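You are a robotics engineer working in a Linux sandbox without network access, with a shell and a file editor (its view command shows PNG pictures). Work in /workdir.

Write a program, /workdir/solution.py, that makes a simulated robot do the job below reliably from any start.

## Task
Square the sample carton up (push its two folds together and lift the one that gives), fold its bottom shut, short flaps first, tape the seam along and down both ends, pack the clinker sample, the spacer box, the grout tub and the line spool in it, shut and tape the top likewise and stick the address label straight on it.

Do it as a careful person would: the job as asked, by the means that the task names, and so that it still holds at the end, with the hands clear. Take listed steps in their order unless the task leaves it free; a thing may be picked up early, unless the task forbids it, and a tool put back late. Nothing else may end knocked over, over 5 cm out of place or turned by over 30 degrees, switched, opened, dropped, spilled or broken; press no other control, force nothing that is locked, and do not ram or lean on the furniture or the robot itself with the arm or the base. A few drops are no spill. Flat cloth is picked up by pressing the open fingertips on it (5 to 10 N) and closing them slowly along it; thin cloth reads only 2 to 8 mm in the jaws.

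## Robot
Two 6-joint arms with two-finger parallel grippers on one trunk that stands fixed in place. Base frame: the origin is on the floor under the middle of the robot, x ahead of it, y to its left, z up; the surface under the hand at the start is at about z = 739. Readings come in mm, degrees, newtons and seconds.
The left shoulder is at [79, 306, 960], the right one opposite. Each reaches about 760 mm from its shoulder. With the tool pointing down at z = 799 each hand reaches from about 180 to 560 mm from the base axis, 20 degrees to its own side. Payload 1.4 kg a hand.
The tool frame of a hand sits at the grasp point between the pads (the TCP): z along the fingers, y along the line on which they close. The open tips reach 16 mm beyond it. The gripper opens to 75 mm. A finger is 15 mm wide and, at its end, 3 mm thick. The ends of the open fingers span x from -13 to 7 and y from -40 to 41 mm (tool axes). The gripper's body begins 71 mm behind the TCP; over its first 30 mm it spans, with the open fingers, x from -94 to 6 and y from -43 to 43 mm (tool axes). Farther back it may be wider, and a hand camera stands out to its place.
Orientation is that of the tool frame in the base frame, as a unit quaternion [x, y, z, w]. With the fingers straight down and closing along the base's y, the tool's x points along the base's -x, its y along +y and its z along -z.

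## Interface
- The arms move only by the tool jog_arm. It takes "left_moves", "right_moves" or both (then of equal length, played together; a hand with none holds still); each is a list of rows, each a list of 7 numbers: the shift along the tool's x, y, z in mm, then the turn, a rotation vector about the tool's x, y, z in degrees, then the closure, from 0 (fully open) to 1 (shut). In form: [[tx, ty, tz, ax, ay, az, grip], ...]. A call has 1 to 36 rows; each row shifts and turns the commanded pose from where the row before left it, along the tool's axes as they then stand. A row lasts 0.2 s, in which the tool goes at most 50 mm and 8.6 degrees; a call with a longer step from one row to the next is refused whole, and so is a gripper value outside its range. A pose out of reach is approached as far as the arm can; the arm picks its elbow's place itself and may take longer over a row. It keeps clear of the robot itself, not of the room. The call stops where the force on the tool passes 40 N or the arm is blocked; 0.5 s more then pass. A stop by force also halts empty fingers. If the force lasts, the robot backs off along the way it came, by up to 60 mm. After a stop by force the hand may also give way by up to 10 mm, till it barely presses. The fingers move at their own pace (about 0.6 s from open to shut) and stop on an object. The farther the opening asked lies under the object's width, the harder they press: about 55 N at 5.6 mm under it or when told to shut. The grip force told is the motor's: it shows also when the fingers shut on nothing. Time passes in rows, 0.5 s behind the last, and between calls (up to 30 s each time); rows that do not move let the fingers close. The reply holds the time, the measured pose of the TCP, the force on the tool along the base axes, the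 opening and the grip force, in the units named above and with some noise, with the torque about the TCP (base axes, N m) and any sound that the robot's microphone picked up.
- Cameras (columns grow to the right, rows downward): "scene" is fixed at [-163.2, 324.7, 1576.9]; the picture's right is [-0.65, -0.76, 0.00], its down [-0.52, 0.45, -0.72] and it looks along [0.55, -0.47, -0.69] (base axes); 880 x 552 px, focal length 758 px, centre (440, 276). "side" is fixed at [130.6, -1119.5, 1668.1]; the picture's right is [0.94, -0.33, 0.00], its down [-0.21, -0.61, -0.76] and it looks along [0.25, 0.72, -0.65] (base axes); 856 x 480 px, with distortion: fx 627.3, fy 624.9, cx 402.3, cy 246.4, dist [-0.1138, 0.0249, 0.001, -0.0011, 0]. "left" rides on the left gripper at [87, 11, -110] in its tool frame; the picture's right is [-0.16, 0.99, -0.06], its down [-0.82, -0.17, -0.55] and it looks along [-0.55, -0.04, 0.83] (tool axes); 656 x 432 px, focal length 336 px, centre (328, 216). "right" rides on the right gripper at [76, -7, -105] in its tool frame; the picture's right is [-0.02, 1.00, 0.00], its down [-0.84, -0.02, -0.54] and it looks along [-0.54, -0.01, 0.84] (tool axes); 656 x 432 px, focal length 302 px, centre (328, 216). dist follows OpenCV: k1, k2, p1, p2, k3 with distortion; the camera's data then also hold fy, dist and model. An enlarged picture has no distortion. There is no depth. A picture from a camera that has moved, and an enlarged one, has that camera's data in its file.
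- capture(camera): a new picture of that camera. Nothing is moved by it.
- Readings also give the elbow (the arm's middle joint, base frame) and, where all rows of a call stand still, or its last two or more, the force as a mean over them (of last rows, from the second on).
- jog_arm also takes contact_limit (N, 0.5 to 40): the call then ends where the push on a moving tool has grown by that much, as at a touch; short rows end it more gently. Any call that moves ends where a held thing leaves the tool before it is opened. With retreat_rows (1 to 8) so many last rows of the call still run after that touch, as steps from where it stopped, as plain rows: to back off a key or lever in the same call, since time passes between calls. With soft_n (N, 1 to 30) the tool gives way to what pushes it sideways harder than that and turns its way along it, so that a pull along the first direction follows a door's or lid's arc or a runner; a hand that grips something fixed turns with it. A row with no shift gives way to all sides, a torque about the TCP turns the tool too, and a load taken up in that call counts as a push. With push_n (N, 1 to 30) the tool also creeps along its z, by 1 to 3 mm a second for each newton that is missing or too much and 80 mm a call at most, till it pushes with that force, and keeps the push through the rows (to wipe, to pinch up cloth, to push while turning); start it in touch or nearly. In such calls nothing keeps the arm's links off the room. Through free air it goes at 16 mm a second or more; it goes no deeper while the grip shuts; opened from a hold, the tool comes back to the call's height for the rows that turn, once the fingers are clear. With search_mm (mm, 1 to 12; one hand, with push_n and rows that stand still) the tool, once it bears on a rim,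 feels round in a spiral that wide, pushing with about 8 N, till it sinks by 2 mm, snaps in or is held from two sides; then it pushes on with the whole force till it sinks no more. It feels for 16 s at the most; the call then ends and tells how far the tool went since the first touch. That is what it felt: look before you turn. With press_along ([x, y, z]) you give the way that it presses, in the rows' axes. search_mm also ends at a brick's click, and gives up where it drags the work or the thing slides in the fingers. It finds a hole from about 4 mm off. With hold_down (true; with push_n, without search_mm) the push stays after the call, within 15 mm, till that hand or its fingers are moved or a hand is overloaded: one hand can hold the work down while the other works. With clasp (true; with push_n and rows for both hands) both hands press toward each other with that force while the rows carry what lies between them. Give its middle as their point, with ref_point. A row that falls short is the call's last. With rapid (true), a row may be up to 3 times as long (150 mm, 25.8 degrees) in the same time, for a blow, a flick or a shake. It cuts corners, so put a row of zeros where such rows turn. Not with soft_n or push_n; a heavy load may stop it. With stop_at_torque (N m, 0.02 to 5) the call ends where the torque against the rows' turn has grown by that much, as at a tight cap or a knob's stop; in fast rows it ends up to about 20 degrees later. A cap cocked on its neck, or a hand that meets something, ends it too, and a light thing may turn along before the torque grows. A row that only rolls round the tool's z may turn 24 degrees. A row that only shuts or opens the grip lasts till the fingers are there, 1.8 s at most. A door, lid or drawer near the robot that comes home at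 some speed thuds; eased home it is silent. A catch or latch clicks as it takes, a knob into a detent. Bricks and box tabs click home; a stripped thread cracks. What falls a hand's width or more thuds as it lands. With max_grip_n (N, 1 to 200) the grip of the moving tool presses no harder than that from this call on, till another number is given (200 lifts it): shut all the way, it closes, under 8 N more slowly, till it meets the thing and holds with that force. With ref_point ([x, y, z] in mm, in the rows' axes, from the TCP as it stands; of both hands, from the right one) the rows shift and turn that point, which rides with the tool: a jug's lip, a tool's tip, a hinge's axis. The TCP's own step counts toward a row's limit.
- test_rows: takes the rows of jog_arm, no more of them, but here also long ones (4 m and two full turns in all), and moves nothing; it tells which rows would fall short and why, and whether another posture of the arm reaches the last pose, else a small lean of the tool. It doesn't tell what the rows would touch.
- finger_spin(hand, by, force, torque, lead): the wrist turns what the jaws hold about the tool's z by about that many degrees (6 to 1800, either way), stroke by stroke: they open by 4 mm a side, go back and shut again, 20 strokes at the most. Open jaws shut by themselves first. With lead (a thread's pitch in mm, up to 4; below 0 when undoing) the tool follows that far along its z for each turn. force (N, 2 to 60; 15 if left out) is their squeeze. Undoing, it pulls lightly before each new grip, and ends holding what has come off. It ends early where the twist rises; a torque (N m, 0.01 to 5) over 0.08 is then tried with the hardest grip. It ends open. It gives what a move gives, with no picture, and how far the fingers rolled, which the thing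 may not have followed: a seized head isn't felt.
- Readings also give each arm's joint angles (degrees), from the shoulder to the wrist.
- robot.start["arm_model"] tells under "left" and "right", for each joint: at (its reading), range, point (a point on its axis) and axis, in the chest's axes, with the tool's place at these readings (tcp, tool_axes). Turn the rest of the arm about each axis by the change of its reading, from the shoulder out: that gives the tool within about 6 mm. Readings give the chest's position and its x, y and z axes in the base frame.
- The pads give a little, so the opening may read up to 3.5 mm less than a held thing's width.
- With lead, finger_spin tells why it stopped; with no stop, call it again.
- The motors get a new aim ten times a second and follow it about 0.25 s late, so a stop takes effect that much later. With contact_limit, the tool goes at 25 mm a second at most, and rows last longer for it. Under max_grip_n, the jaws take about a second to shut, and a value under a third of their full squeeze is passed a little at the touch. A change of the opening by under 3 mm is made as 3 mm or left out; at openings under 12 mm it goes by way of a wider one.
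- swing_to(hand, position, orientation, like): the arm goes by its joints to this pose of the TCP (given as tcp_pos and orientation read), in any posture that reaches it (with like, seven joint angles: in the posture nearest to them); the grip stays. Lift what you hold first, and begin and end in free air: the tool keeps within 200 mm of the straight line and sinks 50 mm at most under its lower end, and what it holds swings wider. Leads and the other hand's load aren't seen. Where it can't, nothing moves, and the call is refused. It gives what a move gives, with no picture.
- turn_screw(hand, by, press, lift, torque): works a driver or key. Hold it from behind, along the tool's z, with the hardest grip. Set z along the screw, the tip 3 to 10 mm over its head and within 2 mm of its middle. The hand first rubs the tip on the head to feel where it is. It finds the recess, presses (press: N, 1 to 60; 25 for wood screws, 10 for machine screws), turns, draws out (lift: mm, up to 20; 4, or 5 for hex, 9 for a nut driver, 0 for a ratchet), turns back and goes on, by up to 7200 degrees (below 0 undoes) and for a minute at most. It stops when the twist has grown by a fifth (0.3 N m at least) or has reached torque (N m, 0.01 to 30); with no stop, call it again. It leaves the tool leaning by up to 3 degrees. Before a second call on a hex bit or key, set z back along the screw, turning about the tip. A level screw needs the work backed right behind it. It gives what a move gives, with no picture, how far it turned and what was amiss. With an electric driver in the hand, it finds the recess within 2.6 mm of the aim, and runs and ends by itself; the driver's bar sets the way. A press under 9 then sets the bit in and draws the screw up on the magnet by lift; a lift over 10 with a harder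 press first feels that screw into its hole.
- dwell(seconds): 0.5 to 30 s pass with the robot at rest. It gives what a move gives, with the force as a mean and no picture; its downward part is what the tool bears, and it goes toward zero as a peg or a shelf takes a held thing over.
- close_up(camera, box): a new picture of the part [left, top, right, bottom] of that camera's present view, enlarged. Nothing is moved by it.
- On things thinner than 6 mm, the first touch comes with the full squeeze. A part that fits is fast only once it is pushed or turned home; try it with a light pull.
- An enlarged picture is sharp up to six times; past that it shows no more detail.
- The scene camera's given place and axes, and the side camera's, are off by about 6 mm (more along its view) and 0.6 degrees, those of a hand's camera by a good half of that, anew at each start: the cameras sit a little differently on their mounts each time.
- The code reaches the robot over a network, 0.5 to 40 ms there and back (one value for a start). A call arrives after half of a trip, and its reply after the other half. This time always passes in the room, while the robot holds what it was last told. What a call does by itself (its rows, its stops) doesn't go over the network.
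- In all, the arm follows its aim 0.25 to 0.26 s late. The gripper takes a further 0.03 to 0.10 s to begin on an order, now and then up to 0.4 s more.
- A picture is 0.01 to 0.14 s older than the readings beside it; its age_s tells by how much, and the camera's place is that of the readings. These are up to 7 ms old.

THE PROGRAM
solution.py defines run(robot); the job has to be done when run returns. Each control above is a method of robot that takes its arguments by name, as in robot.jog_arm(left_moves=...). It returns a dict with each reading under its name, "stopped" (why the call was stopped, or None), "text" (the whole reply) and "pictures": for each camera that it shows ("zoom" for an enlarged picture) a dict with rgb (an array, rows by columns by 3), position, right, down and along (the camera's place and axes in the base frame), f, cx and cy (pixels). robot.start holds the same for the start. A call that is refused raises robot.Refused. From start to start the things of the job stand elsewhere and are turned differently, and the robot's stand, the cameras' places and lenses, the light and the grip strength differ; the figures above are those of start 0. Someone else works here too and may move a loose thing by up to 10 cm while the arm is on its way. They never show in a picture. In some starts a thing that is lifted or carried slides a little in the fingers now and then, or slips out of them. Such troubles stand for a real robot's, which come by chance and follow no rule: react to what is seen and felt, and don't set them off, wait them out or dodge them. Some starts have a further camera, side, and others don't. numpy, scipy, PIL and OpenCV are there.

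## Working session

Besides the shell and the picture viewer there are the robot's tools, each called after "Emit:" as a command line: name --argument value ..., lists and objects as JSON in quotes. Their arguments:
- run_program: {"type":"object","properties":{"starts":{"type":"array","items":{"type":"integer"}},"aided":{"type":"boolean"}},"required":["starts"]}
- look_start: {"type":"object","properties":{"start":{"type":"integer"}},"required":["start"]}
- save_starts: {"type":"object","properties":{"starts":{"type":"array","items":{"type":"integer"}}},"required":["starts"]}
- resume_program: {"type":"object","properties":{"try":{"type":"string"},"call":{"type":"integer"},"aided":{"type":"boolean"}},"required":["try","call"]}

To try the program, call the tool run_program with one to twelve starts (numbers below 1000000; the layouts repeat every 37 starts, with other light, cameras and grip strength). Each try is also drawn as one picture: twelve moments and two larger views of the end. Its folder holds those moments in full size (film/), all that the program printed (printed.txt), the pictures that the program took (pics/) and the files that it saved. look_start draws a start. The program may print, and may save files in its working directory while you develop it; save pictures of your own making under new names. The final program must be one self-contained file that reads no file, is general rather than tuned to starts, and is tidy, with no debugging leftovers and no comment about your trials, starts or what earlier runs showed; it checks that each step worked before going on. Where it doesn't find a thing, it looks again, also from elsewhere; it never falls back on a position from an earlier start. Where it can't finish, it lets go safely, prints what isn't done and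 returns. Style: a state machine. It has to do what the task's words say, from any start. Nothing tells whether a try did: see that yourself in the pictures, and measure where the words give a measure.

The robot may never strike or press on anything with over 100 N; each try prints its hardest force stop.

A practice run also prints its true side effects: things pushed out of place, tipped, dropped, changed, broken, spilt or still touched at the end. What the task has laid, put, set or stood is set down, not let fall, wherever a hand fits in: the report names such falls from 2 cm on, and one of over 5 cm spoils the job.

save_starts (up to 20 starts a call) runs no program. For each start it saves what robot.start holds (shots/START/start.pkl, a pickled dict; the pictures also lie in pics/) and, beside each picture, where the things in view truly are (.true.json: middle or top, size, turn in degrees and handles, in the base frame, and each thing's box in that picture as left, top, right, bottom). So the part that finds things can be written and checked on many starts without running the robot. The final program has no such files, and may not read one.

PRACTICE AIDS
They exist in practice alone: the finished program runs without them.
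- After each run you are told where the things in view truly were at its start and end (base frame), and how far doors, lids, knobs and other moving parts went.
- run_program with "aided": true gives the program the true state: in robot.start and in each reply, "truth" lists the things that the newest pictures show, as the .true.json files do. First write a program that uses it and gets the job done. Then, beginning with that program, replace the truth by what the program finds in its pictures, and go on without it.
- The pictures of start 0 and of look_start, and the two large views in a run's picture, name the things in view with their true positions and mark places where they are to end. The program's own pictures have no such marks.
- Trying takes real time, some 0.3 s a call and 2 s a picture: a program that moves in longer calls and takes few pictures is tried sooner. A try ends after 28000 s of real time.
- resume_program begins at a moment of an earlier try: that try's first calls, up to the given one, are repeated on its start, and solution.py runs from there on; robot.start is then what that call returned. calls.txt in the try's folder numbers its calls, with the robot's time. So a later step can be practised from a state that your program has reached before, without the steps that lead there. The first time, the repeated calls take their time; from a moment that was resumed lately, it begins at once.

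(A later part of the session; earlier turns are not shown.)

```bash
cd /workdir && cat src/j_squaring.py src/k_job.py
```

```text
# ---------------------------------------------------------------- squaring the carton up

OPENING = ((0, 2), (6, 2.8), (12, 3.7), (17, 4.5), (21, 6), (18, 9), (14, 14), (11, 22), (10, 32), (9, 44))  # newtons, degrees
RISING = ((8, 57), (8, 70), (8, 85))


def foremost(way, axes):
    """From the middle of the shut fingers' end to its corner or edge that faces the other hand."""
    return np.clip(100 * way * axes[0], (-10, -3, 0), (10, 3, 0))


@functools.lru_cache(maxsize=None)
def pokes(way):
    """Tool axes in which nothing but that corner or edge meets a fold, the plainest first."""
    flanks = np.array([(x, y, -12) for x in (-23, 10) for y in (-5, 5)])
    options = [pointing(way * swing, way * lean, roll) @ rot(tilt * Y)
               for swing in (0, 25) for tilt in (0, -12, 12, -24, 24, -36, -48)
               for lean in ((35, 48, 22, 62) if way > 0 else (16,)) for roll in (-90, 90)]
    return [axes for axes in options if (way * (flanks - foremost(way, axes)) @ axes[0]).max() < -0.4]


def fingertip(hand, frame, point, axes, force=(0, 0, 0)):
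    """That corner or edge on a point, or as low over it as the bench allows; all is given in a frame."""
    spot = foremost(hand.way, axes)
    lowest = axes[2] @ spot + np.abs(axes[2]) @ (10, 3, 0) - 0.7
    return touching(hand, apply(frame, np.maximum(point, (-math.inf, -math.inf, lowest))), frame[:3, :3] @ axes,
                    frame[:3, :3] @ force, TIP + spot)


def fold_stop(hand, folds, axes):
    """The left hand's legs in squaring: its tips stand against the left fold, at x = -110 of a frame."""
    def at(force=0, corner=2, x=0, up=0):
        push, on_bench = force * cos(0.88 * corner), not up and axes[2] @ foremost(1, axes) > 1
        return fingertip(hand, folds, (x - 110, 0, up + 3), axes, (push, 0, -(3 + push / 5) * on_bench))

    return {"reach": [at(up=80), at(up=12), fingertip(hand, folds, (-110, 0, 0), axes, -3 * Z)],
            "aim": [at()],
            "open": [at(*stage) for stage in OPENING],
            "rise": [at(*stage) for stage in RISING],
            "leave": [at(x=-8, up=8), at(x=-20, up=80)]}


def fold_push(hand, folds, axes):
    """The right hand's legs in squaring: its tips press into the crease of the right fold and lead it up and over."""
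    def at(force=0, corner=2, x=0, up=0):
        slope = min(0.88 * corner, 84)
        point = (x + 110 + 160 * cos(corner), 0, up + 3 + 160 * sin(corner))
        return fingertip(hand, folds, point, axes, -force * vec(cos(slope), 0, sin(slope)))

    return {"reach": [at(x=14, up=70), at(x=14, up=8), fingertip(hand, folds, (284, 0, 0), axes, -3 * Z)],
            "aim": [at(x=14)],
            "open": [at(*stage, -2) for stage in OPENING],
            "rise": [at(*stage) for stage in RISING],
            "over": [at(8, 98), at(6, 110), at(5, 122), at(4, 136)],
            "leave": [at(2, 122), at(1, 108), at(0, 94), at(0, 90, 0, 40)]}


def dragging(hand, start, goal, spot, pitch):
    """A hand's legs in drawing the flat carton over the bench with the fingertips pressed on a spot of it."""
    def at(share, up=0, force=(0, 0, 0)):
        point = apply(blend(placed(*start), placed(*goal), share), (*spot, 10 + up))
        return touching(hand, point, pointing(hand.bearing(point), pitch), force, TIP + 10 * X)

    way = (at(1).tool - at(0).tool)[:3, 3]
    pull = 3 * way / max(norm(way), 25) - 7 * Z
    return {"reach": [at(0, 60), at(0), at(0, 0, -7 * Z)], "draw": [at(share, 0, pull) for share in (0, 0.5, 1)],
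            "leave": [at(1, 0, -4 * Z), at(1), at(1, 60)]}


class Squaring:
    """A plan for opening the flat carton at a place: each hand's axes, the room that they have and the space that all takes."""

    def __init__(self, rig, place, loose):
        self.rig, self.loose = rig, loose
        self.place, self.folds = place, placed(*place[:2], place[2] - 90) @ pose(-5 * X)
        self.ways, self.axes = {rig.left: fold_stop, rig.right: fold_push}, {}
        fixed = rig.obstacles("backdrop", CARTON, GUN, *LOADS)
        self.space = np.vstack([outline(self.carton(corner).blocks(), 30) for corner in (2, 135)])
        self.margin = block_clearance(self.space, rig.obstacles("bench", "backdrop", CARTON, GUN, *LOADS))
        for hand in rig.hands:
            if self.margin > 0:
                options = sorted(pokes(hand.way), key=lambda axes: -min(10, self.room_at_fold(hand, axes, fixed + loose)))
                self.axes[hand], margin = best_of(options, functools.partial(self.room, hand, fixed), 7)
                self.margin = min(self.margin, margin)
                self.space = np.vstack([self.space, *(hand.body_at(aim, 0) for aim in whole(self.legs(hand)))])

    def allows_drawing(self, start):
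        """Whether the carton can be drawn here and may end a little off; the space grows to cover that."""
        nearby = [Squaring(self.rig, self.place + vec(*miss), self.loose) for miss in ((8, 8, -2), (8, -8, 2))]
        way = [outline(flat_carton(*place), 30) for place in np.linspace(start, self.place, 5)[1:]]
        self.space = np.vstack([self.space, *way, *(plan.space for plan in nearby)])
        room = min(block_clearance(np.vstack(way), self.rig.things[FEEDER]), *(plan.margin for plan in nearby))
        return room > 2 and bool(self.drawing(start, GUN, *LOADS))

    def drawing(self, start, *but):
        """Each hand's legs in drawing the carton here; one hand alone can shift it but not turn it."""
        blocks, (left, right) = self.rig.obstacles("backdrop", CARTON, *but), self.rig.hands
        teams = [{left: (80, 30), right: (-150, -210)}, {right: (-80, -110, -50)}]
        for team in teams[:1 + (abs(self.place[2] - start[2]) < 4)]:
            best = {hand: best_of((dragging(hand, start, self.place, (x, y), pitch)
                                   for pitch in (15, 30) for x in (0, -45, -105) for y in ys),
                                  lambda legs: hand.margin(whole(legs), blocks, 0), 8) for hand, ys in team.items()}
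            if all(margin > 2 for _, margin in best.values()):
                return {hand: legs for hand, (legs, _) in best.items()}
        return {}

    def carton(self, corner):
        return Carton(*self.folds[:2, 3], self.place[2], True, False, corner)

    def legs(self, hand, offset=(0, 0, 0)):
        return self.ways[hand](hand, self.folds @ pose(offset), self.axes[hand])

    def room_at_fold(self, hand, axes, blocks):
        return hand.margin([fingertip(hand, self.folds, (87 - 203 * hand.way, 0, 6), axes)], blocks, 0)

    def room(self, hand, blocks, axes):
        margin = self.room_at_fold(hand, axes, blocks)
        if margin < 0:
            return margin
        legs = self.ways[hand](hand, self.folds, axes)
        body = hand.body_at(legs["rise"][-1], 0)
        return min(hand.margin(whole(legs), blocks, 0), block_clearance(body[body[:, 3] > 8], self.carton(85).blocks()) + 5)


# ---------------------------------------------------------------- the job

WORK_PLACES = ((490, -195, 31), (470, -225, 28), (445, -250, 25), (500, -150, 33), (520, -185, 32), (425, -270, 23))
HAND_OVER = vec(340, 20)
SLOTS = {"grout tub": (-8, -75), "line spool": (38, 70), "clinker sample": (-26, 25), "spacer box": (40, -7)}


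def swept(frame, xs, ys):
    """Balls that cover a rectangle on the bench."""
    x, y = (np.linspace(low + 20, high - 20, int(high - low) // 30) for low, high in (xs, ys))
    return carried(frame, np.array([(*point, 20, 20) for point in itertools.product(x, y)]))


def work_space(place):
    """The part of the bench that the carton and the hands need at a work place."""
    return np.vstack([swept(placed(*place), (-115, 120), (-150, 150)), swept(placed(*place), (-85, 0), (-230, -150)),
                      swept(placed(*place), (-40, 40), (140, 200))])


class Job:
    """The state machine: each state is a method that does and checks one step and returns the next state."""

    def __init__(self, robot):
        self.rig = Rig(robot)
        self.left, self.right = self.rig.hands
        self.scene = Scene(self.rig)
        self.porter = Porter(self.rig, self.scene)
        self.work_place = self.gun_home = self.squaring = self.fork = self.gun = None
        self.packed, self.relayed = [], []

    def run(self):
        state, visits = self.survey, collections.Counter()
        while state:
            visits[state] += 1
            if visits[state] > 12:
                raise Trouble("no progress")
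            state = state()

    # ---- shared moves

    def watch(self, hand):
        """Stand by, looking at the carton."""
        hand.travel(self.scene.viewpoint(hand, self.scene.carton.frame[:3, 3], 420, 50 * (hand is self.right)), 75)

    def inspect(self, **doubts):
        for hand in self.rig.hands:
            self.watch(hand)
        self.right.move(self.right.aim)
        return self.follow(**doubts)

    def follow(self, **doubts):
        if not self.scene.track(**doubts):
            raise Trouble("the carton is not as expected")
        return self.scene.carton

    def park(self, name, keep_out):
        """Bring an item to the free place nearest to where both hands reach."""
        spots = sorted(itertools.product(range(240, 600, 15), range(-160, 440, 15)), key=lambda spot: norm(spot - HAND_OVER))
        places = ((*spot, yaw) for spot in spots for yaw in KINDS[name].yaws[::3])
        goals = list(itertools.islice(self.porter.free_places(name, places, keep_out), 0, 24, 3))
        if not goals:
            raise Trouble(f"there is no room to set the {name} aside")
        hand = self.porter.bring(name, self.rig.hands, Site(goals))
        self.scene.locate(name, hand)
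        hand.travel(REST[hand.side])

    def shift_gun(self, places):
        goals = list(itertools.islice(places, 30))
        if not goals:
            raise Trouble("there is no room for the tape gun")
        self.scene.locate(GUN, self.porter.bring(GUN, [self.right], Site(goals)))

    # ---- states

    def survey(self):
        views = self.scene.survey()
        for name in KINDS:
            self.scene.find(name, views)
        self.gun_home = self.scene.places[GUN]

        def merit(place):
            space = work_space(place)
            footing = apply(inverse(self.scene.edge) @ placed(*place), (-84, END, 0))[0]
            crowd = sum(block_clearance(space, self.rig.things[name]) < 0 for name in (*LOADS, GUN))
            return min(footing, block_clearance(space, self.rig.things[FEEDER]), 25) - 3 * crowd

        self.work_place = max(WORK_PLACES, key=merit)
        return self.clear

    def in_the_way(self, space):
        return [name for name in (*LOADS, GUN) if name in self.rig.things and block_clearance(space, self.rig.things[name]) < 5]

    def plan_squaring(self):
        """The plan for the nearest place at which the carton can be opened with the fewest things set aside."""
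        here, going = self.scene.carton.place, self.in_the_way(work_space(self.work_place))
        loose = [block for name in (*LOADS, GUN) if name not in going for block in self.rig.things[name]]
        places = sorted(itertools.product(range(425, 540, 20), range(-320, -40, 20), (here[2], *range(-20, 31, 10))),
                        key=lambda place: norm((place - here) * (1, 1, 2)))

        def plans():
            for place in [here] * int(here[0] > 405) + places:
                footing = apply(inverse(self.scene.edge) @ placed(*place), [(-50, 110, 0), (-50, -270, 0)])[:, 0].min()
                plan = Squaring(self.rig, place, loose) if footing > (0 if place is here else 12) else None
                if plan and plan.margin > 2 and (place is here or plan.allows_drawing(here)):
                    yield plan

        return choose(itertools.islice(plans(), 15), lambda plan: -len(set(self.in_the_way(plan.space)) - set(going)),
                      "square the carton up", enough=0)

    def clear(self):
        """Set aside what lies where the hands or the carton have to go."""
        self.squaring = self.plan_squaring()
        keep_out = np.vstack([work_space(self.work_place), self.squaring.space])
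        crowd = sorted(self.in_the_way(keep_out), key=lambda name: -self.scene.places[name][1])
        if not crowd:
            return self.square if self.squaring.place is self.scene.carton.place else self.draw
        if crowd[0] == GUN:
            shifts = itertools.product(range(-150, 61, 15), range(-150, 1, 15), range(-30, 31, 15))
            self.shift_gun(self.porter.free_places(GUN, self.scene.places[GUN] + sorted(shifts, key=norm), keep_out))
        else:
            self.park(crowd[0], keep_out)
        return self.clear

    def draw(self):
        """Draw the flat carton to the place where it is to be opened."""
        goal, legs = self.squaring.place, self.squaring.drawing(self.scene.carton.place)
        if not legs:
            raise Trouble("there is no room to draw the carton")
        for hand, way in legs.items():
            hand.travel(way["reach"][0], 0)
            hand.move(*way["reach"][1:], step=10)
        self.rig.move({hand: way["draw"] for hand, way in legs.items()}, step=9, hold=2)
        probe(self, 'drawn %s %s' % tuple(I((h.tool - h.aim.tool)[:3, 3]) for h in legs))
        self.rig.move({hand: way["leave"] for hand, way in legs.items()}, step=10)
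        self.scene.note(CARTON, goal)
        for hand in self.rig.hands:
            self.watch(hand)
        self.scene.locate(CARTON, self.right)
        print('  goal', I(goal))
        return self.clear

    def square(self):
        """Push the two folds together, lift the one that gives and lead it so far over that it springs back square."""
        plan, misses = self.squaring, []
        for hand in self.rig.hands:
            above, near, on_bench = plan.legs(hand)["reach"]
            hand.travel(above, 0)
            hand.move(near, step=15)
            hand.settle()
            hand.move(on_bench.tool, on_bench, step=5, hold=2)
            misses.append((hand.tool - on_bench.tool)[:3, 3] @ plan.folds[:3, :3])
        left, right = (plan.legs(hand, (misses[0][0], 0, miss[2])) for hand, miss in zip(self.rig.hands, misses))
        for hand, legs in ((self.left, left), (self.right, right)):
            hand.move(*legs["aim"], step=5)
            hand.settle()
        for stop, push in zip(left["open"], right["open"]):
            self.rig.move({self.left: [stop], self.right: [push]}, step=6)
        probe(self, 'span %.1f' % (norm(apply(self.left.tool - self.right.tool, TIP)) - norm(apply(stop.tool - push.tool, TIP))))
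        self.rig.move({self.left: left["rise"], self.right: right["rise"]}, step=9)
        self.scene.note_carton(plan.carton(85))
        self.left.move(*left["leave"], step=10)
        self.left.travel(REST["left"])
        self.right.move(*right["over"], step=9, hold=20)
        probe(self, 'over')
        self.right.move(*right["leave"], step=9)
        if self.inspect(shift=10, turn=3, corner=8).corner < 70:
            raise Trouble("the carton did not open")
        return self.stand

    def stand(self):
        """Pinch the upper flap of the lying carton and roll the carton upright at the work place."""
        carton = self.scene.carton
        upright = Carton(*self.work_place, False, carton.sealed, carton.corner)
        options = {self.right: ((20, 30, 40, 50), (0, 8, 16, 24), (0, 20, -20, 35, -35), (0, 40, -30), (0, 180)),
                   self.left: ((20, 30, 40), (0,), (45, 55), (55,), (0,))}
        ways = ((hand, raising(carton, upright, y, aside, roll, droop, lean))
                for hand in options for droop, lean, aside, y, roll in itertools.product(*options[hand]))

        def score(way):
            hand, path = way
            margin = hand.margin(path[:2], self.rig.obstacles("backdrop"), 75)
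            return margin if margin < -3 else min(margin, hand.margin(path[2:], self.rig.obstacles("backdrop", CARTON), 50))

        hand, path = choose(ways, score, "stand the carton up", enough=10)
        hand.other.travel(REST[hand.other.side])
        hand.travel(path[0], 75)
        hand.move(path[1], step=10)
        hand.settle()
        hand.grip(0, 10, hold=5)
        probe(self, 'light')
        hand.move(*path[2:5], step=10)
        self.pinch(hand)
        hand.move(*path[5:-1], step=15, hold=2)
        hand.grip(50, hold=2)
        self.scene.note_carton(upright)
        hand.move(path[-1], step=12)
        self.inspect(shift=12, turn=5, corner=0 if carton.sealed else 10, flaps=4)
        return self.pack if carton.sealed else self.ready_gun

    def pinch(self, hand):
        hand.grip(0, hold=3)
        if not 1.2 < hand.width < 6:
            raise Trouble(f"the {hand.side} hand did not get the flap")

    def gun_room(self, place):
        return self.porter.pick_up(self.right, GUN, WORKING_GRIP, place)[2]

    def ready_gun(self):
        """Turn the gun on the bench, if need be, so that the hand can take it the right way round."""
        here = self.scene.places[GUN]
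        if self.gun_room(here) > 8:
            return self.fold_short
        shifts = itertools.product(range(-150, 61, 30), range(-150, 91, 30), range(0, 131, 10))
        places = self.porter.free_places(GUN, here + sorted(shifts, key=norm), work_space(self.work_place))
        self.shift_gun(place for place in places if self.gun_room(place) > 14 and self.gun_room(place - 6 * Z) > 14)
        return self.ready_gun

    def fold_short(self):
        """Fold a short flap that still stands, so far down that it stays low; the carton is drawn to its place by it."""
        hand, carton = self.right, self.inspect(flaps=4)
        if carton.flaps[:2].min() > 58:
            return self.fold_long
        k = int(carton.flaps[1] <= 58)
        placed_well = Carton(*self.work_place, False, carton.sealed, carton.corner, carton.flaps)
        ways = ([short_fold(hand, box, 1 - 2 * k, carton.flaps[k], pitch) for box in (carton.frame, placed_well.frame)]
                for pitch in (20, 30, 10, 40))
        legs = hand.choose(({**there, "reach": here["reach"], "draw": there["reach"][1:]} for here, there in ways), "fold a short flap", 60)
        hand.reach(legs["reach"], 60)
        self.pinch(hand)
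        hand.move(*legs["draw"], step=10, turn=4)
        hand.move(*legs["fold"], step=8, turn=5)
        hand.jaws = 60
        hand.move(*legs["open"], step=12, hold=2)
        hand.move(*legs["press"], step=8, hold=10)
        probe(self, 'pressed')
        hand.move(*legs["leave"], step=12)
        self.scene.note_carton(placed_well)
        self.scene.expect(np.where(np.arange(4) == k, 70, carton.flaps))
        return self.fold_short

    def fold_long(self):
        """Fold the long flaps, the hands taking turns at keeping down what is shut, till the left one holds all."""
        left, right = self.rig.hands
        carton = self.scene.carton
        back, front = (left.choose((long_fold(left, carton.frame, way, carton.flaps[k], pitch) for pitch in (72, 78, 84, 90)),
                                   "fold a long flap", 40) for way, k in ((1, 3), (-1, 2)))
        iron = right.choose((ironing(right, carton.frame, lean) for lean in (14, 20, 26, 32)), "keep the short flaps down")
        keep = right.choose((keeping(right, carton.frame, lean) for lean in (0, 8, 16, 24)), "keep the long flaps down", 45)
        self.fork = left.choose((forking(left, carton.frame, pitch) for pitch in (45, 52, 60)), "hold the long flaps", 49)
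        left.reach(back["reach"], 40)
        self.pinch(left)
        right.travel(iron["reach"][0], 0)
        right.move(*iron["reach"][1:], step=12, hold=2)
        probe(self, 'iron')
        left.move(*back["begin"], step=8, turn=5, hold=2)
        probe(self, 'begun')
        right.move(*iron["leave"], step=20)
        left.move(*back["fold"], step=8, turn=5, hold=2)
        right.move(*keep["reach"], step=12)
        probe(self, 'back')
        left.grip(12)
        left.move(*back["leave"], step=12)
        right.move(*keep["back"], step=8)
        self.scene.expect((90, 90, carton.flaps[2], 90))
        left.reach(front["reach"], 40)
        self.pinch(left)
        left.move(*front["begin"], *front["fold"], step=8, turn=5, hold=2)
        probe(self, 'front')
        right.move(*keep["lift"], step=10)
        right.jaws = 45
        right.move(*keep["spread"], step=8, hold=1)
        right.settle()
        right.move(*keep["both"], step=8, hold=1)
        probe(self, 'both')
        left.grip(12)
        left.move(*front["leave"], step=12)
        right.move(*keep["shut"], step=8, hold=1)
        probe(self, 'shut')
        self.scene.expect((90, 90, 90, 90))
        left.reach(self.fork["reach"], 49)
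        for aim in self.fork["press"]:
            left.move(aim, step=10)
        right.move(*keep["leave"], step=12)
        self.watch(right)
        if self.follow(flaps=(0, 0, 6, 6)).flaps.min() < 72:
            raise Trouble("the long flaps are not shut")
        return self.tape

    def tape(self):
        """Tape the seam from the right wall to the left one; halfway the left hand makes room and holds a corner."""
        left, right = self.rig.hands
        self.gun = self.porter.approach(GUN, lambda: self.porter.plan(GUN, [right], Site([self.scene.places[GUN]]), [WORKING_GRIP]))
        self.porter.take(self.gun)
        right.travel(taping(right, self.scene.carton.frame, self.gun.grip)["reach"][0], step=25)
        right.settle()
        box = self.follow().frame
        legs = taping(right, box, self.porter.true_grip(self.gun))
        arm = np.vstack([right.body_at(aim) for aim in legs["end"] + legs["cut"] + legs["leave"]])
        holds = (pressing(left, box, (68, y), pointing(yaw, pitch, roll), 19)
                 for y in (80, 100, 50) for pitch in (45, 55, 65) for yaw in (-140, -160, -120) for roll in (-90, -60, -120))
        hold = choose(holds, lambda way: min(left.margin(whole(way), self.rig.obstacles("backdrop", CARTON), 0),
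                                             ball_clearance(left.body_at(way["press"][0], 0), arm)), "hold the carton for taping")
        right.move(*legs["reach"], step=15)
        right.settle()
        self.rig.heard = ""; LAST['h'] = 0
        right.move(*legs["stick"], step=8, hold=5)
        probe(self, 'stick')
        right.move(*legs["climb"], step=6)
        probe(self, 'climb')
        right.move(*legs["begin"], step=6, turn=4)
        probe(self, 'begun', True)
        left.move(*self.fork["leave"], step=12)
        left.reach(hold["reach"], 0)
        for aim in hold["press"]:
            left.move(aim, step=10)
        probe(self, 'hold')
        right.move(*legs["end"], step=7, turn=4, hold=2)
        probe(self, 'end')
        for aim in legs["cut"]:
            if "snap" not in self.rig.heard:
                right.move(aim, step=8, turn=3, hold=2)
                probe(self, 'cut')
        right.move(*legs["leave"], step=15)
        left.move(*hold["leave"], step=12)
        left.travel(REST["left"])
        self.porter.put(self.gun)
        if self.inspect(flaps=(0, 0, 8, 8)).flaps.min() < 80:
            raise Trouble("the tape does not hold the flaps")
        return self.label if self.scene.carton.sealed else self.tip_over

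    def tip_over(self):
        """Clasp the carton by its end walls and roll it onto its back."""
        carton, legs = self.scene.carton, {}
        leans = sorted(itertools.product((35, 50, 65, 80), (0, 10, 20, 30, 42)), key=lambda lean: lean[1] - lean[0])
        for hand in self.rig.hands:
            legs[hand] = hand.choose((tipping(hand, carton.frame, 34, *lean) for lean in leans), "tip the carton over", 75)
            hand.reach(legs[hand]["reach"], 75)
        for leg in ("clasp", "roll", "leave"):
            self.rig.move({hand: way[leg] for hand, way in legs.items()}, step=9, turn=6, hold=2)
            probe(self, leg)
        middle = apply(carton.frame, (4, 0, 0))
        self.scene.note_carton(Carton(*middle[:2], carton.place[2], True, True, carton.corner))
        self.inspect(shift=12, turn=5, flaps=3)
        return self.stand

    def pack(self):
        """Put the next item into its place in the carton, by way of the middle of the bench if it is out of reach."""
        name = next((name for name in SLOTS if name not in self.packed), None)
        if name is None:
            return self.fold_short
        carton = self.scene.carton
        slot = carton.frame[:3, :2] @ SLOTS[name]
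        site = Site([carton.place + slot + 90 * Z], 8.0, (200 * Z - slot / 3, 120 * Z, 48 * Z), 2.0, 6.0)
        if self.porter.plan(name, self.rig.hands[::-1], site).margin < -2:
            if name in self.relayed:
                raise Trouble(f"no hand can get the {name} into the carton")
            self.relayed.append(name)
            self.park(name, work_space(carton.place))
            return self.pack
        self.porter.bring(name, self.rig.hands[::-1], site)
        self.follow()
        self.packed.append(name)
        return self.pack

    def label(self):
        """Peel the label off the feeder, lay it along the seam and press it on."""
        left, right = self.rig.hands
        self.scene.look(left, vec(*self.scene.places[FEEDER][:2], 75), 280)
        self.scene.locate(FEEDER, left)
        blocks = self.rig.obstacles("backdrop", FEEDER)
        ways = ((peeling(left, self.scene.places[FEEDER], pitch, roll), roll) for pitch in (72, 80, 64, 56, 48) for roll in (-90, 90))
        peel, roll = choose(ways, lambda way: left.margin(whole(way[0]), blocks, 26), "take the label")
        left.reach(peel["reach"], 26)
        left.grip(0, hold=3)
        left.move(*peel["peel"], step=6)
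        probe(self, 'peeled')
        box = self.follow().frame
        lay = left.choose((laying(left, box, pitch, roll) for pitch in (64, 58, 70)), "lay the label")
        left.carry(string_of_balls(30 * Z, 110 * Z, 35, 3))
        left.travel(lay["reach"][0], step=20)
        left.carry()
        left.settle()
        left.move(*lay["lay"], step=6)
        left.settle()
        probe(self, 'laid', True)
        axes = choose((pointing(yaw, pitch, roll) for pitch in (20, 35) for yaw in (50, 0, 90) for roll in (50, 0, -50)),
                      lambda axes: right.margin(whole(pressing(right, box, (0, -20), axes, 12)), width=0, blocks=self.rig.obstacles("backdrop", CARTON)), "press the label")
        press = pressing(right, box, (0, -20), axes, 12)
        right.reach(press["reach"], 0)
        right.move(*press["press"], step=8)
        left.jaws = 15
        left.move(*lay["open"], hold=3)
        left.move(*lay["leave"], step=7)
        self.watch(left)
        right.move(*press["leave"], step=12)
        for y in range(-50, 51, 20):
            right.move(*whole(pressing(right, box, (0, y), axes, 6)), step=14)
        self.inspect()
        return self.tidy

    def tidy(self):
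        """Put the gun back where it lay and take the hands away."""
        miss = self.scene.places[GUN] - self.gun_home
        if norm(miss[:2]) < 25 and abs(wrap(miss[2])) < 12:
            for hand in self.rig.hands:
                hand.travel(REST[hand.side])
            return None
        shifts = itertools.product(range(-20, 21, 10), range(-20, 21, 10), (0, -8, 8))
        self.shift_gun(iter(self.gun_home + sorted(shifts, key=norm)))
        return self.tidy
```

```bash
cd /workdir && cat exp/job.py tools/mk.sh tools/logs.sh tools/tr.sh tools/last.sh tools/dry.py tools/ed.py tools/kin.py
```

```text
# ---- dev logging
STOP=None; GAUGE=[np.eye(4)]; LAST={}; NPIC=[0]
def oracle(T):
    P={k[14:]:v for k,v in T.items() if k.startswith('sample carton ')}
    th=[P[k]['now'] if k!='back wall' else 180-P[k]['now'] for k in P if k.endswith('wall')]
    th=th[0] if th else LAST.get('th',90); LAST['th']=th
    d=vec(sin(th),-cos(th),0); n=vec(cos(th),sin(th),0)
    W={'left':(110*Y+2*n,-n),'right':(-110*Y-2*n,n),'front':(-80*d-2*X,X),'back':(80*d+2*X,-X)}
    m,w=[],[]
    if 'sample carton' in T: m+=[W['front'][0]]; w+=[T['sample carton']['centre']]
    for k,v in P.items():
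        k=k.split()
        if k[0]=='inside': continue
        c,inw=W[k[0]]
        if k[1]=='wall': m+=[c,c+60*Z]; w+=[v['centre'],np.array(v['centre'])+60*np.array(v['axis'])]
        else:
            e=Z if k[1]=='bottom' else -Z; pv=c+e*(46.5 if k[0] in SIDES else 50.5); f=v['now']
            m+=[pv,pv+40*(e*cos(f)+inw*sin(f)),pv+60*np.cross(e,inw)]; w+=[v['pivot'],v['centre'],np.array(v['pivot'])+60*np.array(v['axis'])]
    if len(m)<3: return None,th,{}
    m,w=np.array(m),np.array(w,float); A=Rotation.align_vectors(w-w.mean(0),m-m.mean(0))[0].as_matrix()
    return GAUGE[0]@pose(w.mean(0)-A@m.mean(0),A),th,{k[:-5]:v['now'] for k,v in P.items() if k.endswith('flap')}
def true_place(n):
    t=TRUTH.get({'tape gun':'red tape gun','spare roll':'spare tape roll','label feeder':'address label'}.get(n,n))
    if t is None: return np.zeros(3)
    p=vec(*t['centre']); yaw=t['yaw']
    if n=='tape gun': p=np.array(t['handles'][0])+rot(yaw*Z)@vec(128,24,0)
    if n in('sample carton','label feeder'): yaw+=90
    return vec(*apply(GAUGE[0],p)[:2],yaw+heading(GAUGE[0][:3,0]))
def fresh(job):
    for k in [k for k in TRUTH if k.startswith('sample carton')]: del TRUTH[k]
def true_carton(job):
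    B,th,F=oracle(TRUTH)
    if B is None: return None,'unseen'
    c=job.scene.carton; names=[w+' bottom' for w in ('left','right','front','back')]
    if c.sealed: B=B@pose(axes=rot(180*Y)); names=[w+' top' for w in ('left','right','back','front')]
    D=inverse(c.frame)@B
    return B,f"d{I(D[:3,3])}{I(turn_of(D))} W{th:.0f} F "+' '.join('%.0f'%F[n] if n in F else '?' for n in names)
def probe(job,tag,pic=False):
    if OFFLINE or not TRUTH: return
    rig=job.rig; fresh(job); v=rig.close_ups(job.scene.carton.frame[:3,3],230) if pic else rig.see('scene'); B,s=true_carton(job)
    if pic: shot(tag,[cv2.resize(w.rgb,(400,400*w.rgb.shape[0]//w.rgb.shape[1])) for w in v][:1])
    c=job.scene.carton.frame if B is None else B
    H=[f"{h.side[0].upper()}{I(apply(inverse(c)@h.tool,TIP))}f{I(h.force@c[:3,:3])}w{h.width:.1f}" for h in rig.hands if norm(h.tool[:3,3]-c[:3,3])<290]
    print(' ',rig.robot._n,tag,s,*H,rig.heard[LAST.get('h',0):]); LAST['h']=len(rig.heard)
def shot(tag,ims):
    NPIC[0]+=1; sheet(ims,'p%02d_%s.png'%(NPIC[0],tag),len(ims))
def wrap_method(cls,name):
    def deco(f):
        old=getattr(cls,name); new=functools.wraps(old)(lambda *a,**k:f(old,*a,**k)); setattr(cls,name,new)
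    return deco
@wrap_method(Scene,'track')
def _(old,self,*a,**k):
    fresh(JOB); ok=old(self,*a,**k); c=self.carton
    print(' ',self.rig.robot._n,'track',I(c.place),'W%.0f'%c.corner,I(c.flaps),'q%.2f'%self.quality,'| true',true_carton(JOB)[1] if TRUTH else '')
    shot('track',[overlay(v,c.blocks(),260) for v in self.views]); save('p%02d'%NPIC[0],dict(views=self.views,carton=c,truth=dict(TRUTH),gauge=GAUGE[0],things=self.rig.things))
    return ok
@wrap_method(Scene,'find')
def _(old,self,name,views,*a):
    first=name not in self.places; ok=old(self,name,views,*a)
    if not first or not ok:
        e=self.places[name][:3]-true_place(name) if TRUTH and ok else np.zeros(3); e[2]=wrap(e[2],180)*(len(KINDS[name].yaws)>1)
        print(' ',self.rig.robot._n,'find',name,I(self.places.get(name,[])[:3]),'q%.2f'%self.quality,'err',I(e))
        if not ok or norm(e)>5: NPIC[0]+=1; save('f%02d'%NPIC[0],dict(views=views,name=name,places=self.places,edge=self.edge,things=self.rig.things,truth=dict(TRUTH),gauge=GAUGE[0]))
    return ok
class Halt(Exception): pass
def staged(name):
    @wrap_method(Job,name)
    def _(old,self):
        if name==STOP or (name+'2'==STOP and self.scene.carton.sealed): raise Halt
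        print(self.rig.robot._n,name.upper())
        try: out=old(self)
        except Trouble as t:
            print('  TROUBLE',t); probe(self,'trouble',True); raise
        if name=='survey' and TRUTH and not OFFLINE:
            N=[n for n in (*LOADS,CARTON,FEEDER,'spare roll') if n in self.scene.places and (n!='spare roll' or 'spare tape roll' in TRUTH)]
            a=np.array([[*true_place(n)[:2],0] for n in N]); b=np.array([[*self.scene.places[n][:2],0] for n in N]); a0,b0=a-a.mean(0),b-b.mean(0)
            A=rot(atan2(np.cross(a0,b0)[:,2].sum(),(a0*b0).sum())*Z); GAUGE[0]=pose(b.mean(0)-A@a.mean(0)-TRUTH['spacer box']['foot_top_z'][0]*Z,A)
            print('  gauge',I(b.mean(0)-a.mean(0)),'%.1f'%heading(A[:,0]),'resid %.1f'%np.abs(a0@A.T-b0).max(),'W',self.work_place,list(self.rig.fixed))
        return out
for _n in 'survey clear draw square stand ready_gun fold_short fold_long tape lay_gun tip_over pack label tidy'.split():
    if hasattr(Job,_n): staged(_n)
def run(robot):
    global JOB
    JOB=Job(robot)
    try: JOB.run()
    except Halt: pass

_tr=[None]
@wrap_method(Rig,'jog')
def _(old,self,rows,options):
    try: old(self,rows,options)
    finally:
        if not OFFLINE:
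            if _tr[0] is None: _tr[0]=open('trace.txt','w')
            f=sys._getframe(); N=[]
            while f: N+=[f.f_code.co_name]*(f.f_code.co_name not in('_','<lambda>','run','move','<module>')); f=f.f_back
            s=''; T={t['name']:t for t in self.last}; c=JOB.scene.carton; B=np.eye(4)
            if c is not None:
                B=c.frame
                if any(k.startswith('sample carton') for k in T):
                    fresh(JOB); TRUTH.update(T); s=true_carton(JOB)[1]
            H=[f"{h.side[0].upper()}{I(apply(inverse(B)@h.tool,TIP))}e{I((h.tool-p[-1][1].tool)[:3,3]@B[:3,:3])}f{I(h.force@B[:3,:3])}w{h.width:.1f}" for h,p in rows.items()]
            builtins.print(self.robot._n-1,'<'.join(N[:2]),*H,s,self.heard[LAST.get('t',0):],'|',*[I(h.joints)+I(h.model.solve(p[-1][0])[0]) for h,p in rows.items()],file=_tr[0],flush=True); LAST['t']=len(self.heard)
def seen_slip(porter,name,slip,q,views,blocks,hand,grip):
    t=TRUTH.get({'tape gun':'red tape gun'}.get(name,name)); s=''
    if t: s=I(apply(grip@inverse(hand.tool)@GAUGE[0],t['centre']))+''.join(I(apply(grip@inverse(hand.tool)@GAUGE[0],h)) for h in t.get('handles',[]))
    print('  slip',name,I(slip),'q%.2f'%q,'true centre',s); shot('slip',[overlay(v,blocks,260) for v in views])
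#!/bin/bash
# usage: [STOP=state] mk.sh : builds solution.py from src/*.py + dev logging
cd /workdir; (cat src/*.py exp/dev.py exp/job.py "$@"; [ -n "$STOP" ] && echo "STOP='$STOP'"; echo "run=guarded(run)") > solution.py; python3 -m py_compile solution.py && echo built
#!/bin/bash
# logs of the last run_program call; optional grep pattern from which on to show
cd /workdir; n=$(ls runs | tail -1 | cut -d_ -f1); for d in runs/${n}_*; do echo "== $d"; if [ -n "$1" ]; then sed -n "/$1/,\$p" $d/log.txt | grep . || tail -4 $d/log.txt; else cat $d/log.txt; fi | grep -v '^ *[~^]*$' | sed 's/ -0\b/ 0/g; s/w0\.0//g; s/ F [0? ]\{7\} / /' | cut -c1-200; done
#!/bin/bash
# tr.sh start from to [j]: trace lines of the last run of a start
cd /workdir; d=$(ls -d runs/*_start$1 | tail -1); awk -v a=$2 -v b=$3 '$1>=a && $1<=b' $d/trace.txt | (if [ -z "$4" ]; then cut -d'|' -f1; else cat; fi) | sed 's/ -0\b/ 0/g; s/w0\.0//g; s/ F [0? ]\{7\} / /; s/\(w[0-9][0-9]\)\.[0-9]/\1/g'
#!/bin/bash
cd /workdir; d=$(ls -d runs/* | tail -1); cat $d/log.txt; f=$(ls $d/*.png | grep -v film); rm -f tmp/m.jpg; [ -n "$f" ] && python3 tools/mont.py ${1:-4} ${2:-420} $f
# kinematic dry run of the job on layouts: dry.py [-v] [layouts]
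import sys,os; os.environ['OMP_NUM_THREADS']='1'; sys.path[:0]=['/workdir/tools','/workdir']
from mock import *
import pickle, time, traceback
from multiprocessing import Pool
LAY=pickle.load(open('/workdir/tmp/lay.pkl','rb')); V='-v' in sys.argv; OUT=[]
S.print=lambda *a:OUT.append(' '.join(map(str,a))) if V else None
def survey(self):
    self.edge=S.placed(*LAY[K]['edge']); self.note_bench(); return []
def find(self,name,views,*a):
    if name not in self.places:
        p=LAY[K][name]
        if name=='crayon pack' and p[1]<LAY[K]['label feeder'][1]+120: return False
        if len(p)==5: p=p*[1,1,0,1,1]
        self.note(name,p)
    return True
S.Scene.survey=survey; S.Scene.find=find; S.Scene.track=lambda self,*a,**k:True; S.Porter.true_grip=lambda s,t:t.grip
S.Rig.see=lambda *a:None; S.Rig.close_ups=lambda *a:[]
_grip=S.Hand.grip; _take=S.Porter.take; HELD={}
def take(self,t):
    name,hand=t[:2]
    HELD[hand.side]=S.handling(name,self.scene.places[name]).width; OUT.append(hand.side[0].upper()+':'+name.split()[-1][:3]); _take(self,t)
S.Porter.take=take
_t=S.Hand.take
def t(self,r):
    _t(self,r)
    if getattr(self,'jaws',9)<1: self.width=HELD.get(self.side,3); HELD[self.side+'x']=1
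    elif HELD.pop(self.side+'x',0): HELD.pop(self.side,0)
S.Hand.take=t
_ch=S.choose
def choose(options,score,purpose,enough=15.,least=-3.):
    b,top=S.best_of(options,score,enough)
    if top<min(enough,5): OUT.append('[%s %d]'%(purpose,top))
    if top<least: raise S.Trouble('no room')
    return b
S.choose=choose
_ap=S.Porter.approach
def ap(self,name,pl):
    t=_ap(self,name,pl)
    if t.margin<8: OUT.append('[%d]'%t.margin)
    return t
S.Porter.approach=ap
exec(open('/workdir/tools/dry_extra.py').read())
def one(k):
    global K; K=k; OUT.clear(); HELD.clear(); r=Rb(k); t0=time.time()
    try: S.run(r)
    except S.Trouble as e: OUT.append('FAIL '+'>'.join(f.name for f in traceback.extract_tb(e.__traceback__) if f.name not in('one','run','_','<lambda>','choose','ap'))+': '+str(e))
    return f"{k} n{r._n} {time.time()-t0:.0f}s W{S.WORK_PLACES.index(S.JOB.work_place)} "+('\n' if V else ' ').join(OUT)
if __name__=='__main__':
    ks=[int(a) for a in sys.argv[1:] if a!='-v'] or range(37)
    for o in (Pool(2).imap(one,ks) if len(ks)>1 else map(one,ks)): print(o)
def sub(p,a,b,n=1):
    import glob
    p=glob.glob('/workdir/src/%s*.py'%p)[0] if '/' not in p else p
    s=open(p).read(); assert a in s,(p,a); open(p,'w').write(s.replace(a,b) if n==0 else s.replace(a,b,n))
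def between(p,a,b,new):
    import glob
    p=glob.glob('/workdir/src/%s*.py'%p)[0] if '/' not in p else p
    s=open(p).read(); i=s.index(a); j=s.index(b,i+1) if b else len(s); open(p,'w').write(s[:i]+new+s[j:])
import sys; sys.path[:0]=['/workdir/tools','/workdir']
from mock import *
from solution import *
OUT=[]; exec(open('/workdir/tools/dry_extra.py').read().split('def choose')[0])
r=Rb(2); job=Job(r); rig=job.rig; L,R=rig.hands
for h in rig.hands: h.chain.base=about(h.chain.foot-739*Z,-1*Y)@pose(-BENCH_HEIGHT*Z)
job.scene.edge=placed(250,-200,0); job.scene.note_bench()
def mw(h,T,w,*but):
    T=whole(T) if isinstance(T,dict) else T; B=rig.obstacles('backdrop',*but); m=h.margin(T,B,w); return '%d %s'%(m,why(m,h,T,B,w))
```

```bash
cd /workdir && cat exp/dev.py tools/dry_extra.py src/f_find.py; cat tools/mock.py
```

```text
# ---- dev harness
np.set_printoptions(precision=1, suppress=True, linewidth=200)
import pickle, builtins, os, time, sys, io, zlib, base64
OFFLINE=os.path.exists('tools/mk.sh')
_log=[None]; CALL0=0; STATE=None
def print(*a):
    if OFFLINE: return builtins.print(*a)
    if _log[0] is None: _log[0]=open('log.txt','w')
    builtins.print(*a,file=_log[0],flush=True)
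def I(v): return '('+' '.join(str(int(round(x))) for x in v)+')'
class _P(pickle.Pickler):
    def persistent_id(s,o):
        if isinstance(o,type) or callable(o):
            n=getattr(o,'__name__',None)
            if n in globals() and globals()[n] is o and getattr(o,'__module__',None)==__name__: return n
class _U(pickle.Unpickler):
    def persistent_load(s,n): return globals()[n]
def dumps(o): b=io.BytesIO(); _P(b).dump(o); return b.getvalue()
def loads(b): return _U(io.BytesIO(b)).load()
def save(n,o):
    if not OFFLINE: open(n+'.pkl','wb').write(zlib.compress(dumps(o),1))
def load(p): return loads(zlib.decompress(open(p,'rb').read()))
TRUTH={}
_call=Rig.call
def call(self,c,**k):
    r=_call(self,c,**k)
    for t in r.get('truth',[]): TRUTH[t['name']]=t
    self.last=r.get('truth',[])
    for key,v in r.items():
        if 'leant' in key or 'out of reach' in key: print('   >> #',self.robot._n+CALL0-1,key,v)
    return r
Rig.call=call
def guarded(f):
    def run(robot):
        try: f(robot)
        except Exception as e:
            if OFFLINE: raise
            import traceback; print(''.join(traceback.format_exc().splitlines(True)[-9:]))
    return run
def overlay(v,blocks,size=330,pad=1.25,others=()):
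    P=np.vstack([apply(b.frame,edge_marks(b,7)[0]*b.half) for b in blocks]); u=v.project(P); ok=u[:,0]>-999
    if not ok.any(): return np.zeros((size,size,3),np.uint8)
    w=np.clip(u[ok],0,v.rgb.shape[1::-1]); c=(w.min(0)+w.max(0))/2; r=max(20,(w.max(0)-w.min(0)).max()/2*pad); k=size/2/r
    im=cv2.warpAffine(v.rgb,np.array([[k,0,size/2-k*c[0]],[0,k,size/2-k*c[1]]]),(size,size))
    for p in u[in_sight(v,P,[*blocks,*others])]: cv2.circle(im,tuple(np.rint((p-c)*k+size/2).astype(int).tolist()),1,(0,255,255),-1)
    return im
def sheet(ims,name,cols=4):
    ims=list(ims); ims+=[ims[0]*0]*(-len(ims)%cols); cv2.imwrite(name,np.vstack([np.hstack(ims[i:i+cols]) for i in range(0,len(ims),cols)])[...,::-1])
_mg=S.Hand.margin; SEEN=[]
def mg(self,targets,blocks=None,width=None):
    m=_mg(self,targets,blocks,width); SEEN.append((m,self,list(targets),blocks,width)); return m
S.Hand.margin=mg
def why(m,h,T,blocks,width):
    worst=(999,)
    for i,t in enumerate(T):
        q,s=h.chain.solve(S.as_aim(t).tool); r=h.chain.range; d=np.minimum(q-r[:,0],r[:,1]-q)
        worst=min(worst,(3*s-300*(s<0),i,'j%d'%d.argmin() if d.min()<=s+1e-6 else 'far'))
        b=h.chain.balls(q,h.shape(width)); names={id(x):n[-6:] for n,B in h.rig.things.items() for x in B}
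        part=lambda k:'cam' if k<4 else 'motor' if k<7 else 'palm' if k<16 else 'fing' if k<len(b)-14-len(h.load) else 'load' if k<len(b)-14 else 'wrist' if k<len(b)-11 else 'arm'
        for x,off,bb in [(x,0,b) for x in (h.rig.obstacles() if blocks is None else blocks)]+[(x,15,b[:-3]) for x in S.trunk(h.chain.base)]:
            c=x.distance(bb[:,:3])-bb[:,3]-off; worst=min(worst,(c.min(),i,part(c.argmin())+'-'+('trunk' if off else names.get(id(x),'?'))))
    return '%s#%d/%d:%s'%(h.side[0],worst[1],len(T),worst[2])
def choose(options,score,purpose,enough=15.,least=-3.):
    b,top=S.best_of(options,score,enough)
    if top<min(enough,5) and not(purpose[:6]=='square' and top>=least):
        SEEN.clear(); score(b)
        w=min(SEEN,key=lambda s:s[0]) if SEEN else None
        OUT.append('[%s %d %s]'%(purpose[:14],top,why(*w) if w and w[0]<top+7 else 'other'))
    if top<least: raise S.Trouble('no room')
    return b
S.choose=choose

_ps=S.Job.plan_squaring
def ps(self):
    p=_ps(self); f=lambda A:'%d/%d/%d'%(round(S.wrap(S.heading(A[:,1]),180)),round(np.degrees(np.arcsin(abs(A[2,1])))),round(S.atan2(A[2,0],-A[2,2])))
    t='sq %s %s'%tuple(map(f,p.axes.values())) if p.place is self.scene.carton.place else S.I(p.place-self.scene.carton.place)
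    if t not in OUT: OUT.append(t)
    return p
S.Job.plan_squaring=ps

import draw as DR, cv2
_fp=S.Porter.free_places
def fp(self,name,places,keep):
    cv2.imwrite('/workdir/tmp/k%d.png'%K,DR.draw(self.rig.things,self.scene.edge,'%d %s'%(K,name),keep[keep[:,2]-keep[:,3]<45])); return _fp(self,name,places,keep)
S.Porter.free_places=fp


# ---------------------------------------------------------------- finding things

COLOURS = {  # hue, its tolerance, least and most saturation, least and most brightness
    "blue": (212, 30, 0.3, 1.2, 0.15, 1.2), "green": (135, 40, 0.3, 1.2, 0.1, 1.2),
    "yellow": (52, 14, 0.55, 1.2, 0.4, 1.2), "orange": (27, 15, 0.45, 1.2, 0.35, 1.2),
    "red": (0, 15, 0.55, 1.2, 0.3, 1.2), "brick": (355, 24, 0.25, 0.75, 0.15, 0.9),
    "white": (0, 999, -0.2, 0.28, 0.55, 1.2), "dark": (0, 999, -0.2, 0.45, -0.2, 0.48),
}


def likeness(rgb, colour):
    """How well pixels match a named colour, from 0 to 1."""
    hue, tolerance, *limits = COLOURS[colour]
    h, s, v = cv2.cvtColor(np.float32(rgb).reshape(-1, 1, 3) / 255, cv2.COLOR_RGB2HSV)[:, 0].T
    inside = np.min([s - limits[0], limits[1] - s, v - limits[2], limits[3] - v], axis=0)
    return (np.exp(-(wrap(h - hue) / tolerance) ** 4 / 2) * np.clip(0.5 + inside / 0.16, 0, 1)).reshape(rgb.shape[:-1])


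def contrasts(rgb):
    """Colours in a space where equal steps are about equally telling."""
    mix = np.float32([[0.33, 0.33, 0.33], [1.4, -1.4, 0], [0.45, 0.45, -0.9]])
    return cv2.transform(cv2.log(np.float32(rgb).reshape(len(rgb), -1, 3) + 30), mix).reshape(rgb.shape)


def edge_marks(block, spacing):
    """Points along a block's edges, in units of its half size, and the edges' directions there."""
    if block.rounding:
        angles = np.linspace(0, 360, max(8, int(8 * block.rounding / spacing)), endpoint=False)
        return np.array([[(cos(a), sin(a), z), (-sin(a), cos(a), 0)] for z in (-1, 1) for a in angles]).swapaxes(0, 1)
    marks = []
    for axis, half in enumerate(block.half):
        count = int(2 * half / spacing)
        marks += [[np.roll(((2 * k + 1) / count - 1, *corner), axis), np.roll(X, axis)]
                  for corner in itertools.product((-1, 1), repeat=2) for k in range(count)]
    return np.reshape(marks, (-1, 2, 3)).swapaxes(0, 1)


def from_above(views, height):
    """The bench at one height as seen from straight above: a grid of points and the views' median colour at each."""
    grid = bench_grid(height, 2)
    layers = np.full((len(views), *grid.shape), 999, np.int16)
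    for layer, view in zip(layers, views):
        seen = view.shows(grid) & (view.scale(grid) < 2.4)
        layer[seen] = view.colours(grid)[seen]
    middle = np.maximum((layers < 999).sum(0) - 1, 0) // 2
    return grid, np.take_along_axis(np.sort(layers, axis=0), middle[None], 0)[0] % 999


def scan(shape, sizes, yaws, views, allowed):
    """The likeliest places (x, y, yaw) of a shape, by the outline and the colours of its top."""
    blocks = shape(0, 0, 0, *sizes)
    tops = [np.abs(block.frame[2, :3]) @ block.half + block.frame[2, 3] for block in blocks]
    blocks = [block for block, top in zip(blocks, tops) if top > max(tops) - 14]
    grid, picture = from_above(views, max(tops) - 2)
    along_x, along_y = np.gradient(cv2.GaussianBlur(contrasts(picture), (0, 0), 0.8), axis=(0, 1))
    edges = ((along_x + 1j * along_y) ** 2).sum(2) / ((along_x ** 2 + along_y ** 2).sum(2) + 0.025 ** 2)
    edges = [cv2.GaussianBlur(np.float32(part), (0, 0), 1.5) for part in (edges.real, edges.imag)]
    outline, directions, patches = [], [], []
    for block in blocks:
        marks, along = edge_marks(block, 3)
        up = marks @ block.frame[2, :3] > 0.95
        outline.append(apply(block.frame, marks[up] * block.half))
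        directions.append(along[up] @ block.frame[:2, :3].T @ (1, 1j))
        if block.colour:
            patches.append((apply(block.frame, 0.83 * marks[up] * block.half), likeness(picture, block.colour)))

    def gathered(field, points, weights, yaw):
        cells = np.rint(points @ rot(yaw * Z)[:2].T / 2).astype(int)
        reach = np.abs(cells).max()
        kernel = np.zeros((2 * reach + 1, 2 * reach + 1), np.float32)
        np.add.at(kernel, tuple((cells + reach).T), weights / len(points))
        return cv2.filter2D(np.float32(field), -1, kernel, borderType=cv2.BORDER_CONSTANT)

    scores = []
    for yaw in yaws:
        across = -(np.concatenate(directions) * complex(cos(yaw), sin(yaw))) ** 2
        score = sum(gathered(part, np.vstack(outline), weights, yaw) for part, weights in zip(edges, (across.real, across.imag)))
        for points, field in patches:
            score *= 0.05 + gathered(field, points, 1.0, yaw)
        scores.append(score)
    best, places = np.max(scores, axis=0) * allowed(grid), []
    least = 0.6 * best.max()
    while len(places) < 3 and best.max() > least:
        cell = np.unravel_index(best.argmax(), best.shape)
        places.append((*grid[cell][:2], yaws[np.argmax([score[cell] for score in scores])]))
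        best[np.linalg.norm(grid - grid[cell], axis=2) < 25] = 0
    return places


def in_sight(view, points, blocks):
    seen = view.shows(points)
    for block in blocks:
        seen &= ~block.hides(points, view.frame[:3, 3])
    return seen


def edge_profiles(view, pixels, along, across, reach):
    """For each pixel, how clearly an edge of its direction shows at each step across it, from 0 to 1."""
    steps = np.arange(-reach - 1, reach + 2, dtype=np.float32)[:, None]
    lines = np.float32(pixels)[:, None] + steps * np.float32(across)[:, None]
    changes = []
    for offset in (-4, -2, 0, 2, 4):
        colours = contrasts(sample(view.rgb, lines + offset * np.float32(along)[:, None]))
        changes.append(colours[:, 2:] - colours[:, :-2])
    strength = np.sqrt((np.mean(changes, axis=0) ** 2).sum(2))
    peaks = (strength == ndimage.maximum_filter1d(strength, 3)) * sample(view.open, lines[:, 1:-1], cv2.INTER_NEAREST)
    doubt = 0.025 ** 2 + 4 * np.median(strength, axis=1, keepdims=True) ** 2 + 3 * np.var(changes, axis=0).sum(2)
    return peaks * strength ** 2 / (strength ** 2 + doubt)


def fit(shape, guess, spread, views, others=()):
    """The parameters near a guess at which a shape's edges lie best on the views' edges, and how well (0 to 1)."""
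    random = np.random.default_rng(0)
    guess, spread = np.asarray(guess, float), np.asarray(spread, float)
    free = np.diag(spread)[spread > 0]
    marks = [edge_marks(block, 16) for block in shape(*guess)]

    def points_at(x):
        return np.vstack([apply(block.frame, mark[0] * block.half) for block, mark in zip(shape(*(guess + x @ free)), marks)])

    x, scatter, quality = np.zeros(len(free)), np.eye(len(free)), 0.0
    for _ in range(3):
        blocks, points = shape(*(guess + x @ free)), points_at(x)
        directions = np.vstack([mark[1] @ block.frame[:3, :3].T for block, mark in zip(blocks, marks)])
        moved = np.array([points + directions] + [points_at(x + 0.01 * e) for e in np.eye(len(x))])
        parts = []
        for view in views:
            pixels = view.project(points)
            shifts = view.project(moved) - pixels
            seen = in_sight(view, points, [*blocks, *others]) & (np.linalg.norm(shifts[0], axis=1) * view.scale(points) > 0.3)
            if seen.any():
                step = np.maximum(1, 0.8 / view.scale(points[seen]))[:, None]
                along = unit(shifts[0, seen])
                across = along[:, ::-1] * (1, -1)
                parts.append(((view, pixels[seen], along * step, across * step), (shifts[1:, seen] * across / step).sum(2) / 0.01))
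        if not parts:
            break
        slopes = np.hstack([part[1] for part in parts])
        reach = int(np.clip(2.5 * np.linalg.norm(scatter @ slopes, axis=0).max(), 14, 60))
        profiles = np.vstack([edge_profiles(*part[0], reach) for part in parts])
        middles = np.arange(len(profiles)) * profiles.shape[1] + reach
        shift, scatter = np.zeros(len(x)), np.vstack([scatter, 0.15 * np.eye(len(x))])
        for _ in range(7):
            width = 2 * int(np.clip(0.35 * np.linalg.norm(scatter @ slopes, axis=0).mean(), 1, 6)) + 1
            soft = ndimage.uniform_filter1d(ndimage.maximum_filter1d(profiles, width), width)
            soft[:, [0, -1]] = 0
            trials = shift + random.normal(size=(400, len(scatter))) @ scatter
            offsets = np.clip(np.rint(trials @ slopes), -reach, reach).astype(int)
            hits = soft.ravel()[middles + offsets].sum(1)
            best = trials[np.argsort(((x + trials) ** 2).sum(1) - hits)[:30]]
            shift, quality = best.mean(0), hits.max() / (len(profiles) + 5)
            scatter = 1.2 * (best - shift) / math.sqrt(len(best))
        x += shift
    return guess + x @ free, quality
import sys; sys.path[:0]=['/workdir/tools','/workdir']
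import truth as TR, solution as S, numpy as np
from scipy.spatial.transform import Rotation
class Rb:
    _n=0; rows=0
    class Refused(Exception): pass
    def __init__(s,k):
        s.start=TR.start(k); s.r=dict(s.start); s.CH={h:S.Chain(s.start['arm_model'][h],S.vec(*s.start['chest position'])) for h in S.SIDES}
    def set(s,h,T): s.r[h+'_tcp_pos']=T[:3,3]; s.r[h+'_orientation']=Rotation.from_matrix(T[:3,:3]).as_quat(); s.r[h+'_joint angles']=np.insert(s.CH[h].solve(T)[0],2,0)
    def jog_arm(s,**k):
        s._n+=1
        for h in S.SIDES:
            T=S.pose(s.r[h+'_tcp_pos'],Rotation.from_quat(s.r[h+'_orientation']).as_matrix())
            for row in k.get(h+'_moves',[]):
                if S.norm(row[:3])>50 or S.norm(row[3:6])>8.6: raise s.Refused(str(row))
                T=T@S.pose(row[:3],S.rot(row[3:6])); s.r[h+'_gripper_width']=75*(1-row[6]); s.rows+=1
            s.set(h,T)
        return dict(s.r)
    def test_rows(s,**k): return dict(text='ok')
    def swing_to(s,hand,position,orientation,**k):
        s._n+=1; s.set(hand,S.pose(position,Rotation.from_quat(orientation).as_matrix())); return dict(s.r)
    def dwell(s,**k): s._n+=1; return dict(s.r)
    def capture(s,**k): s._n+=1; return dict(s.r)
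    def close_up(s,camera,**k): s._n+=1; return dict(s.r,pictures={'zoom':s.r['pictures'][camera]})
```

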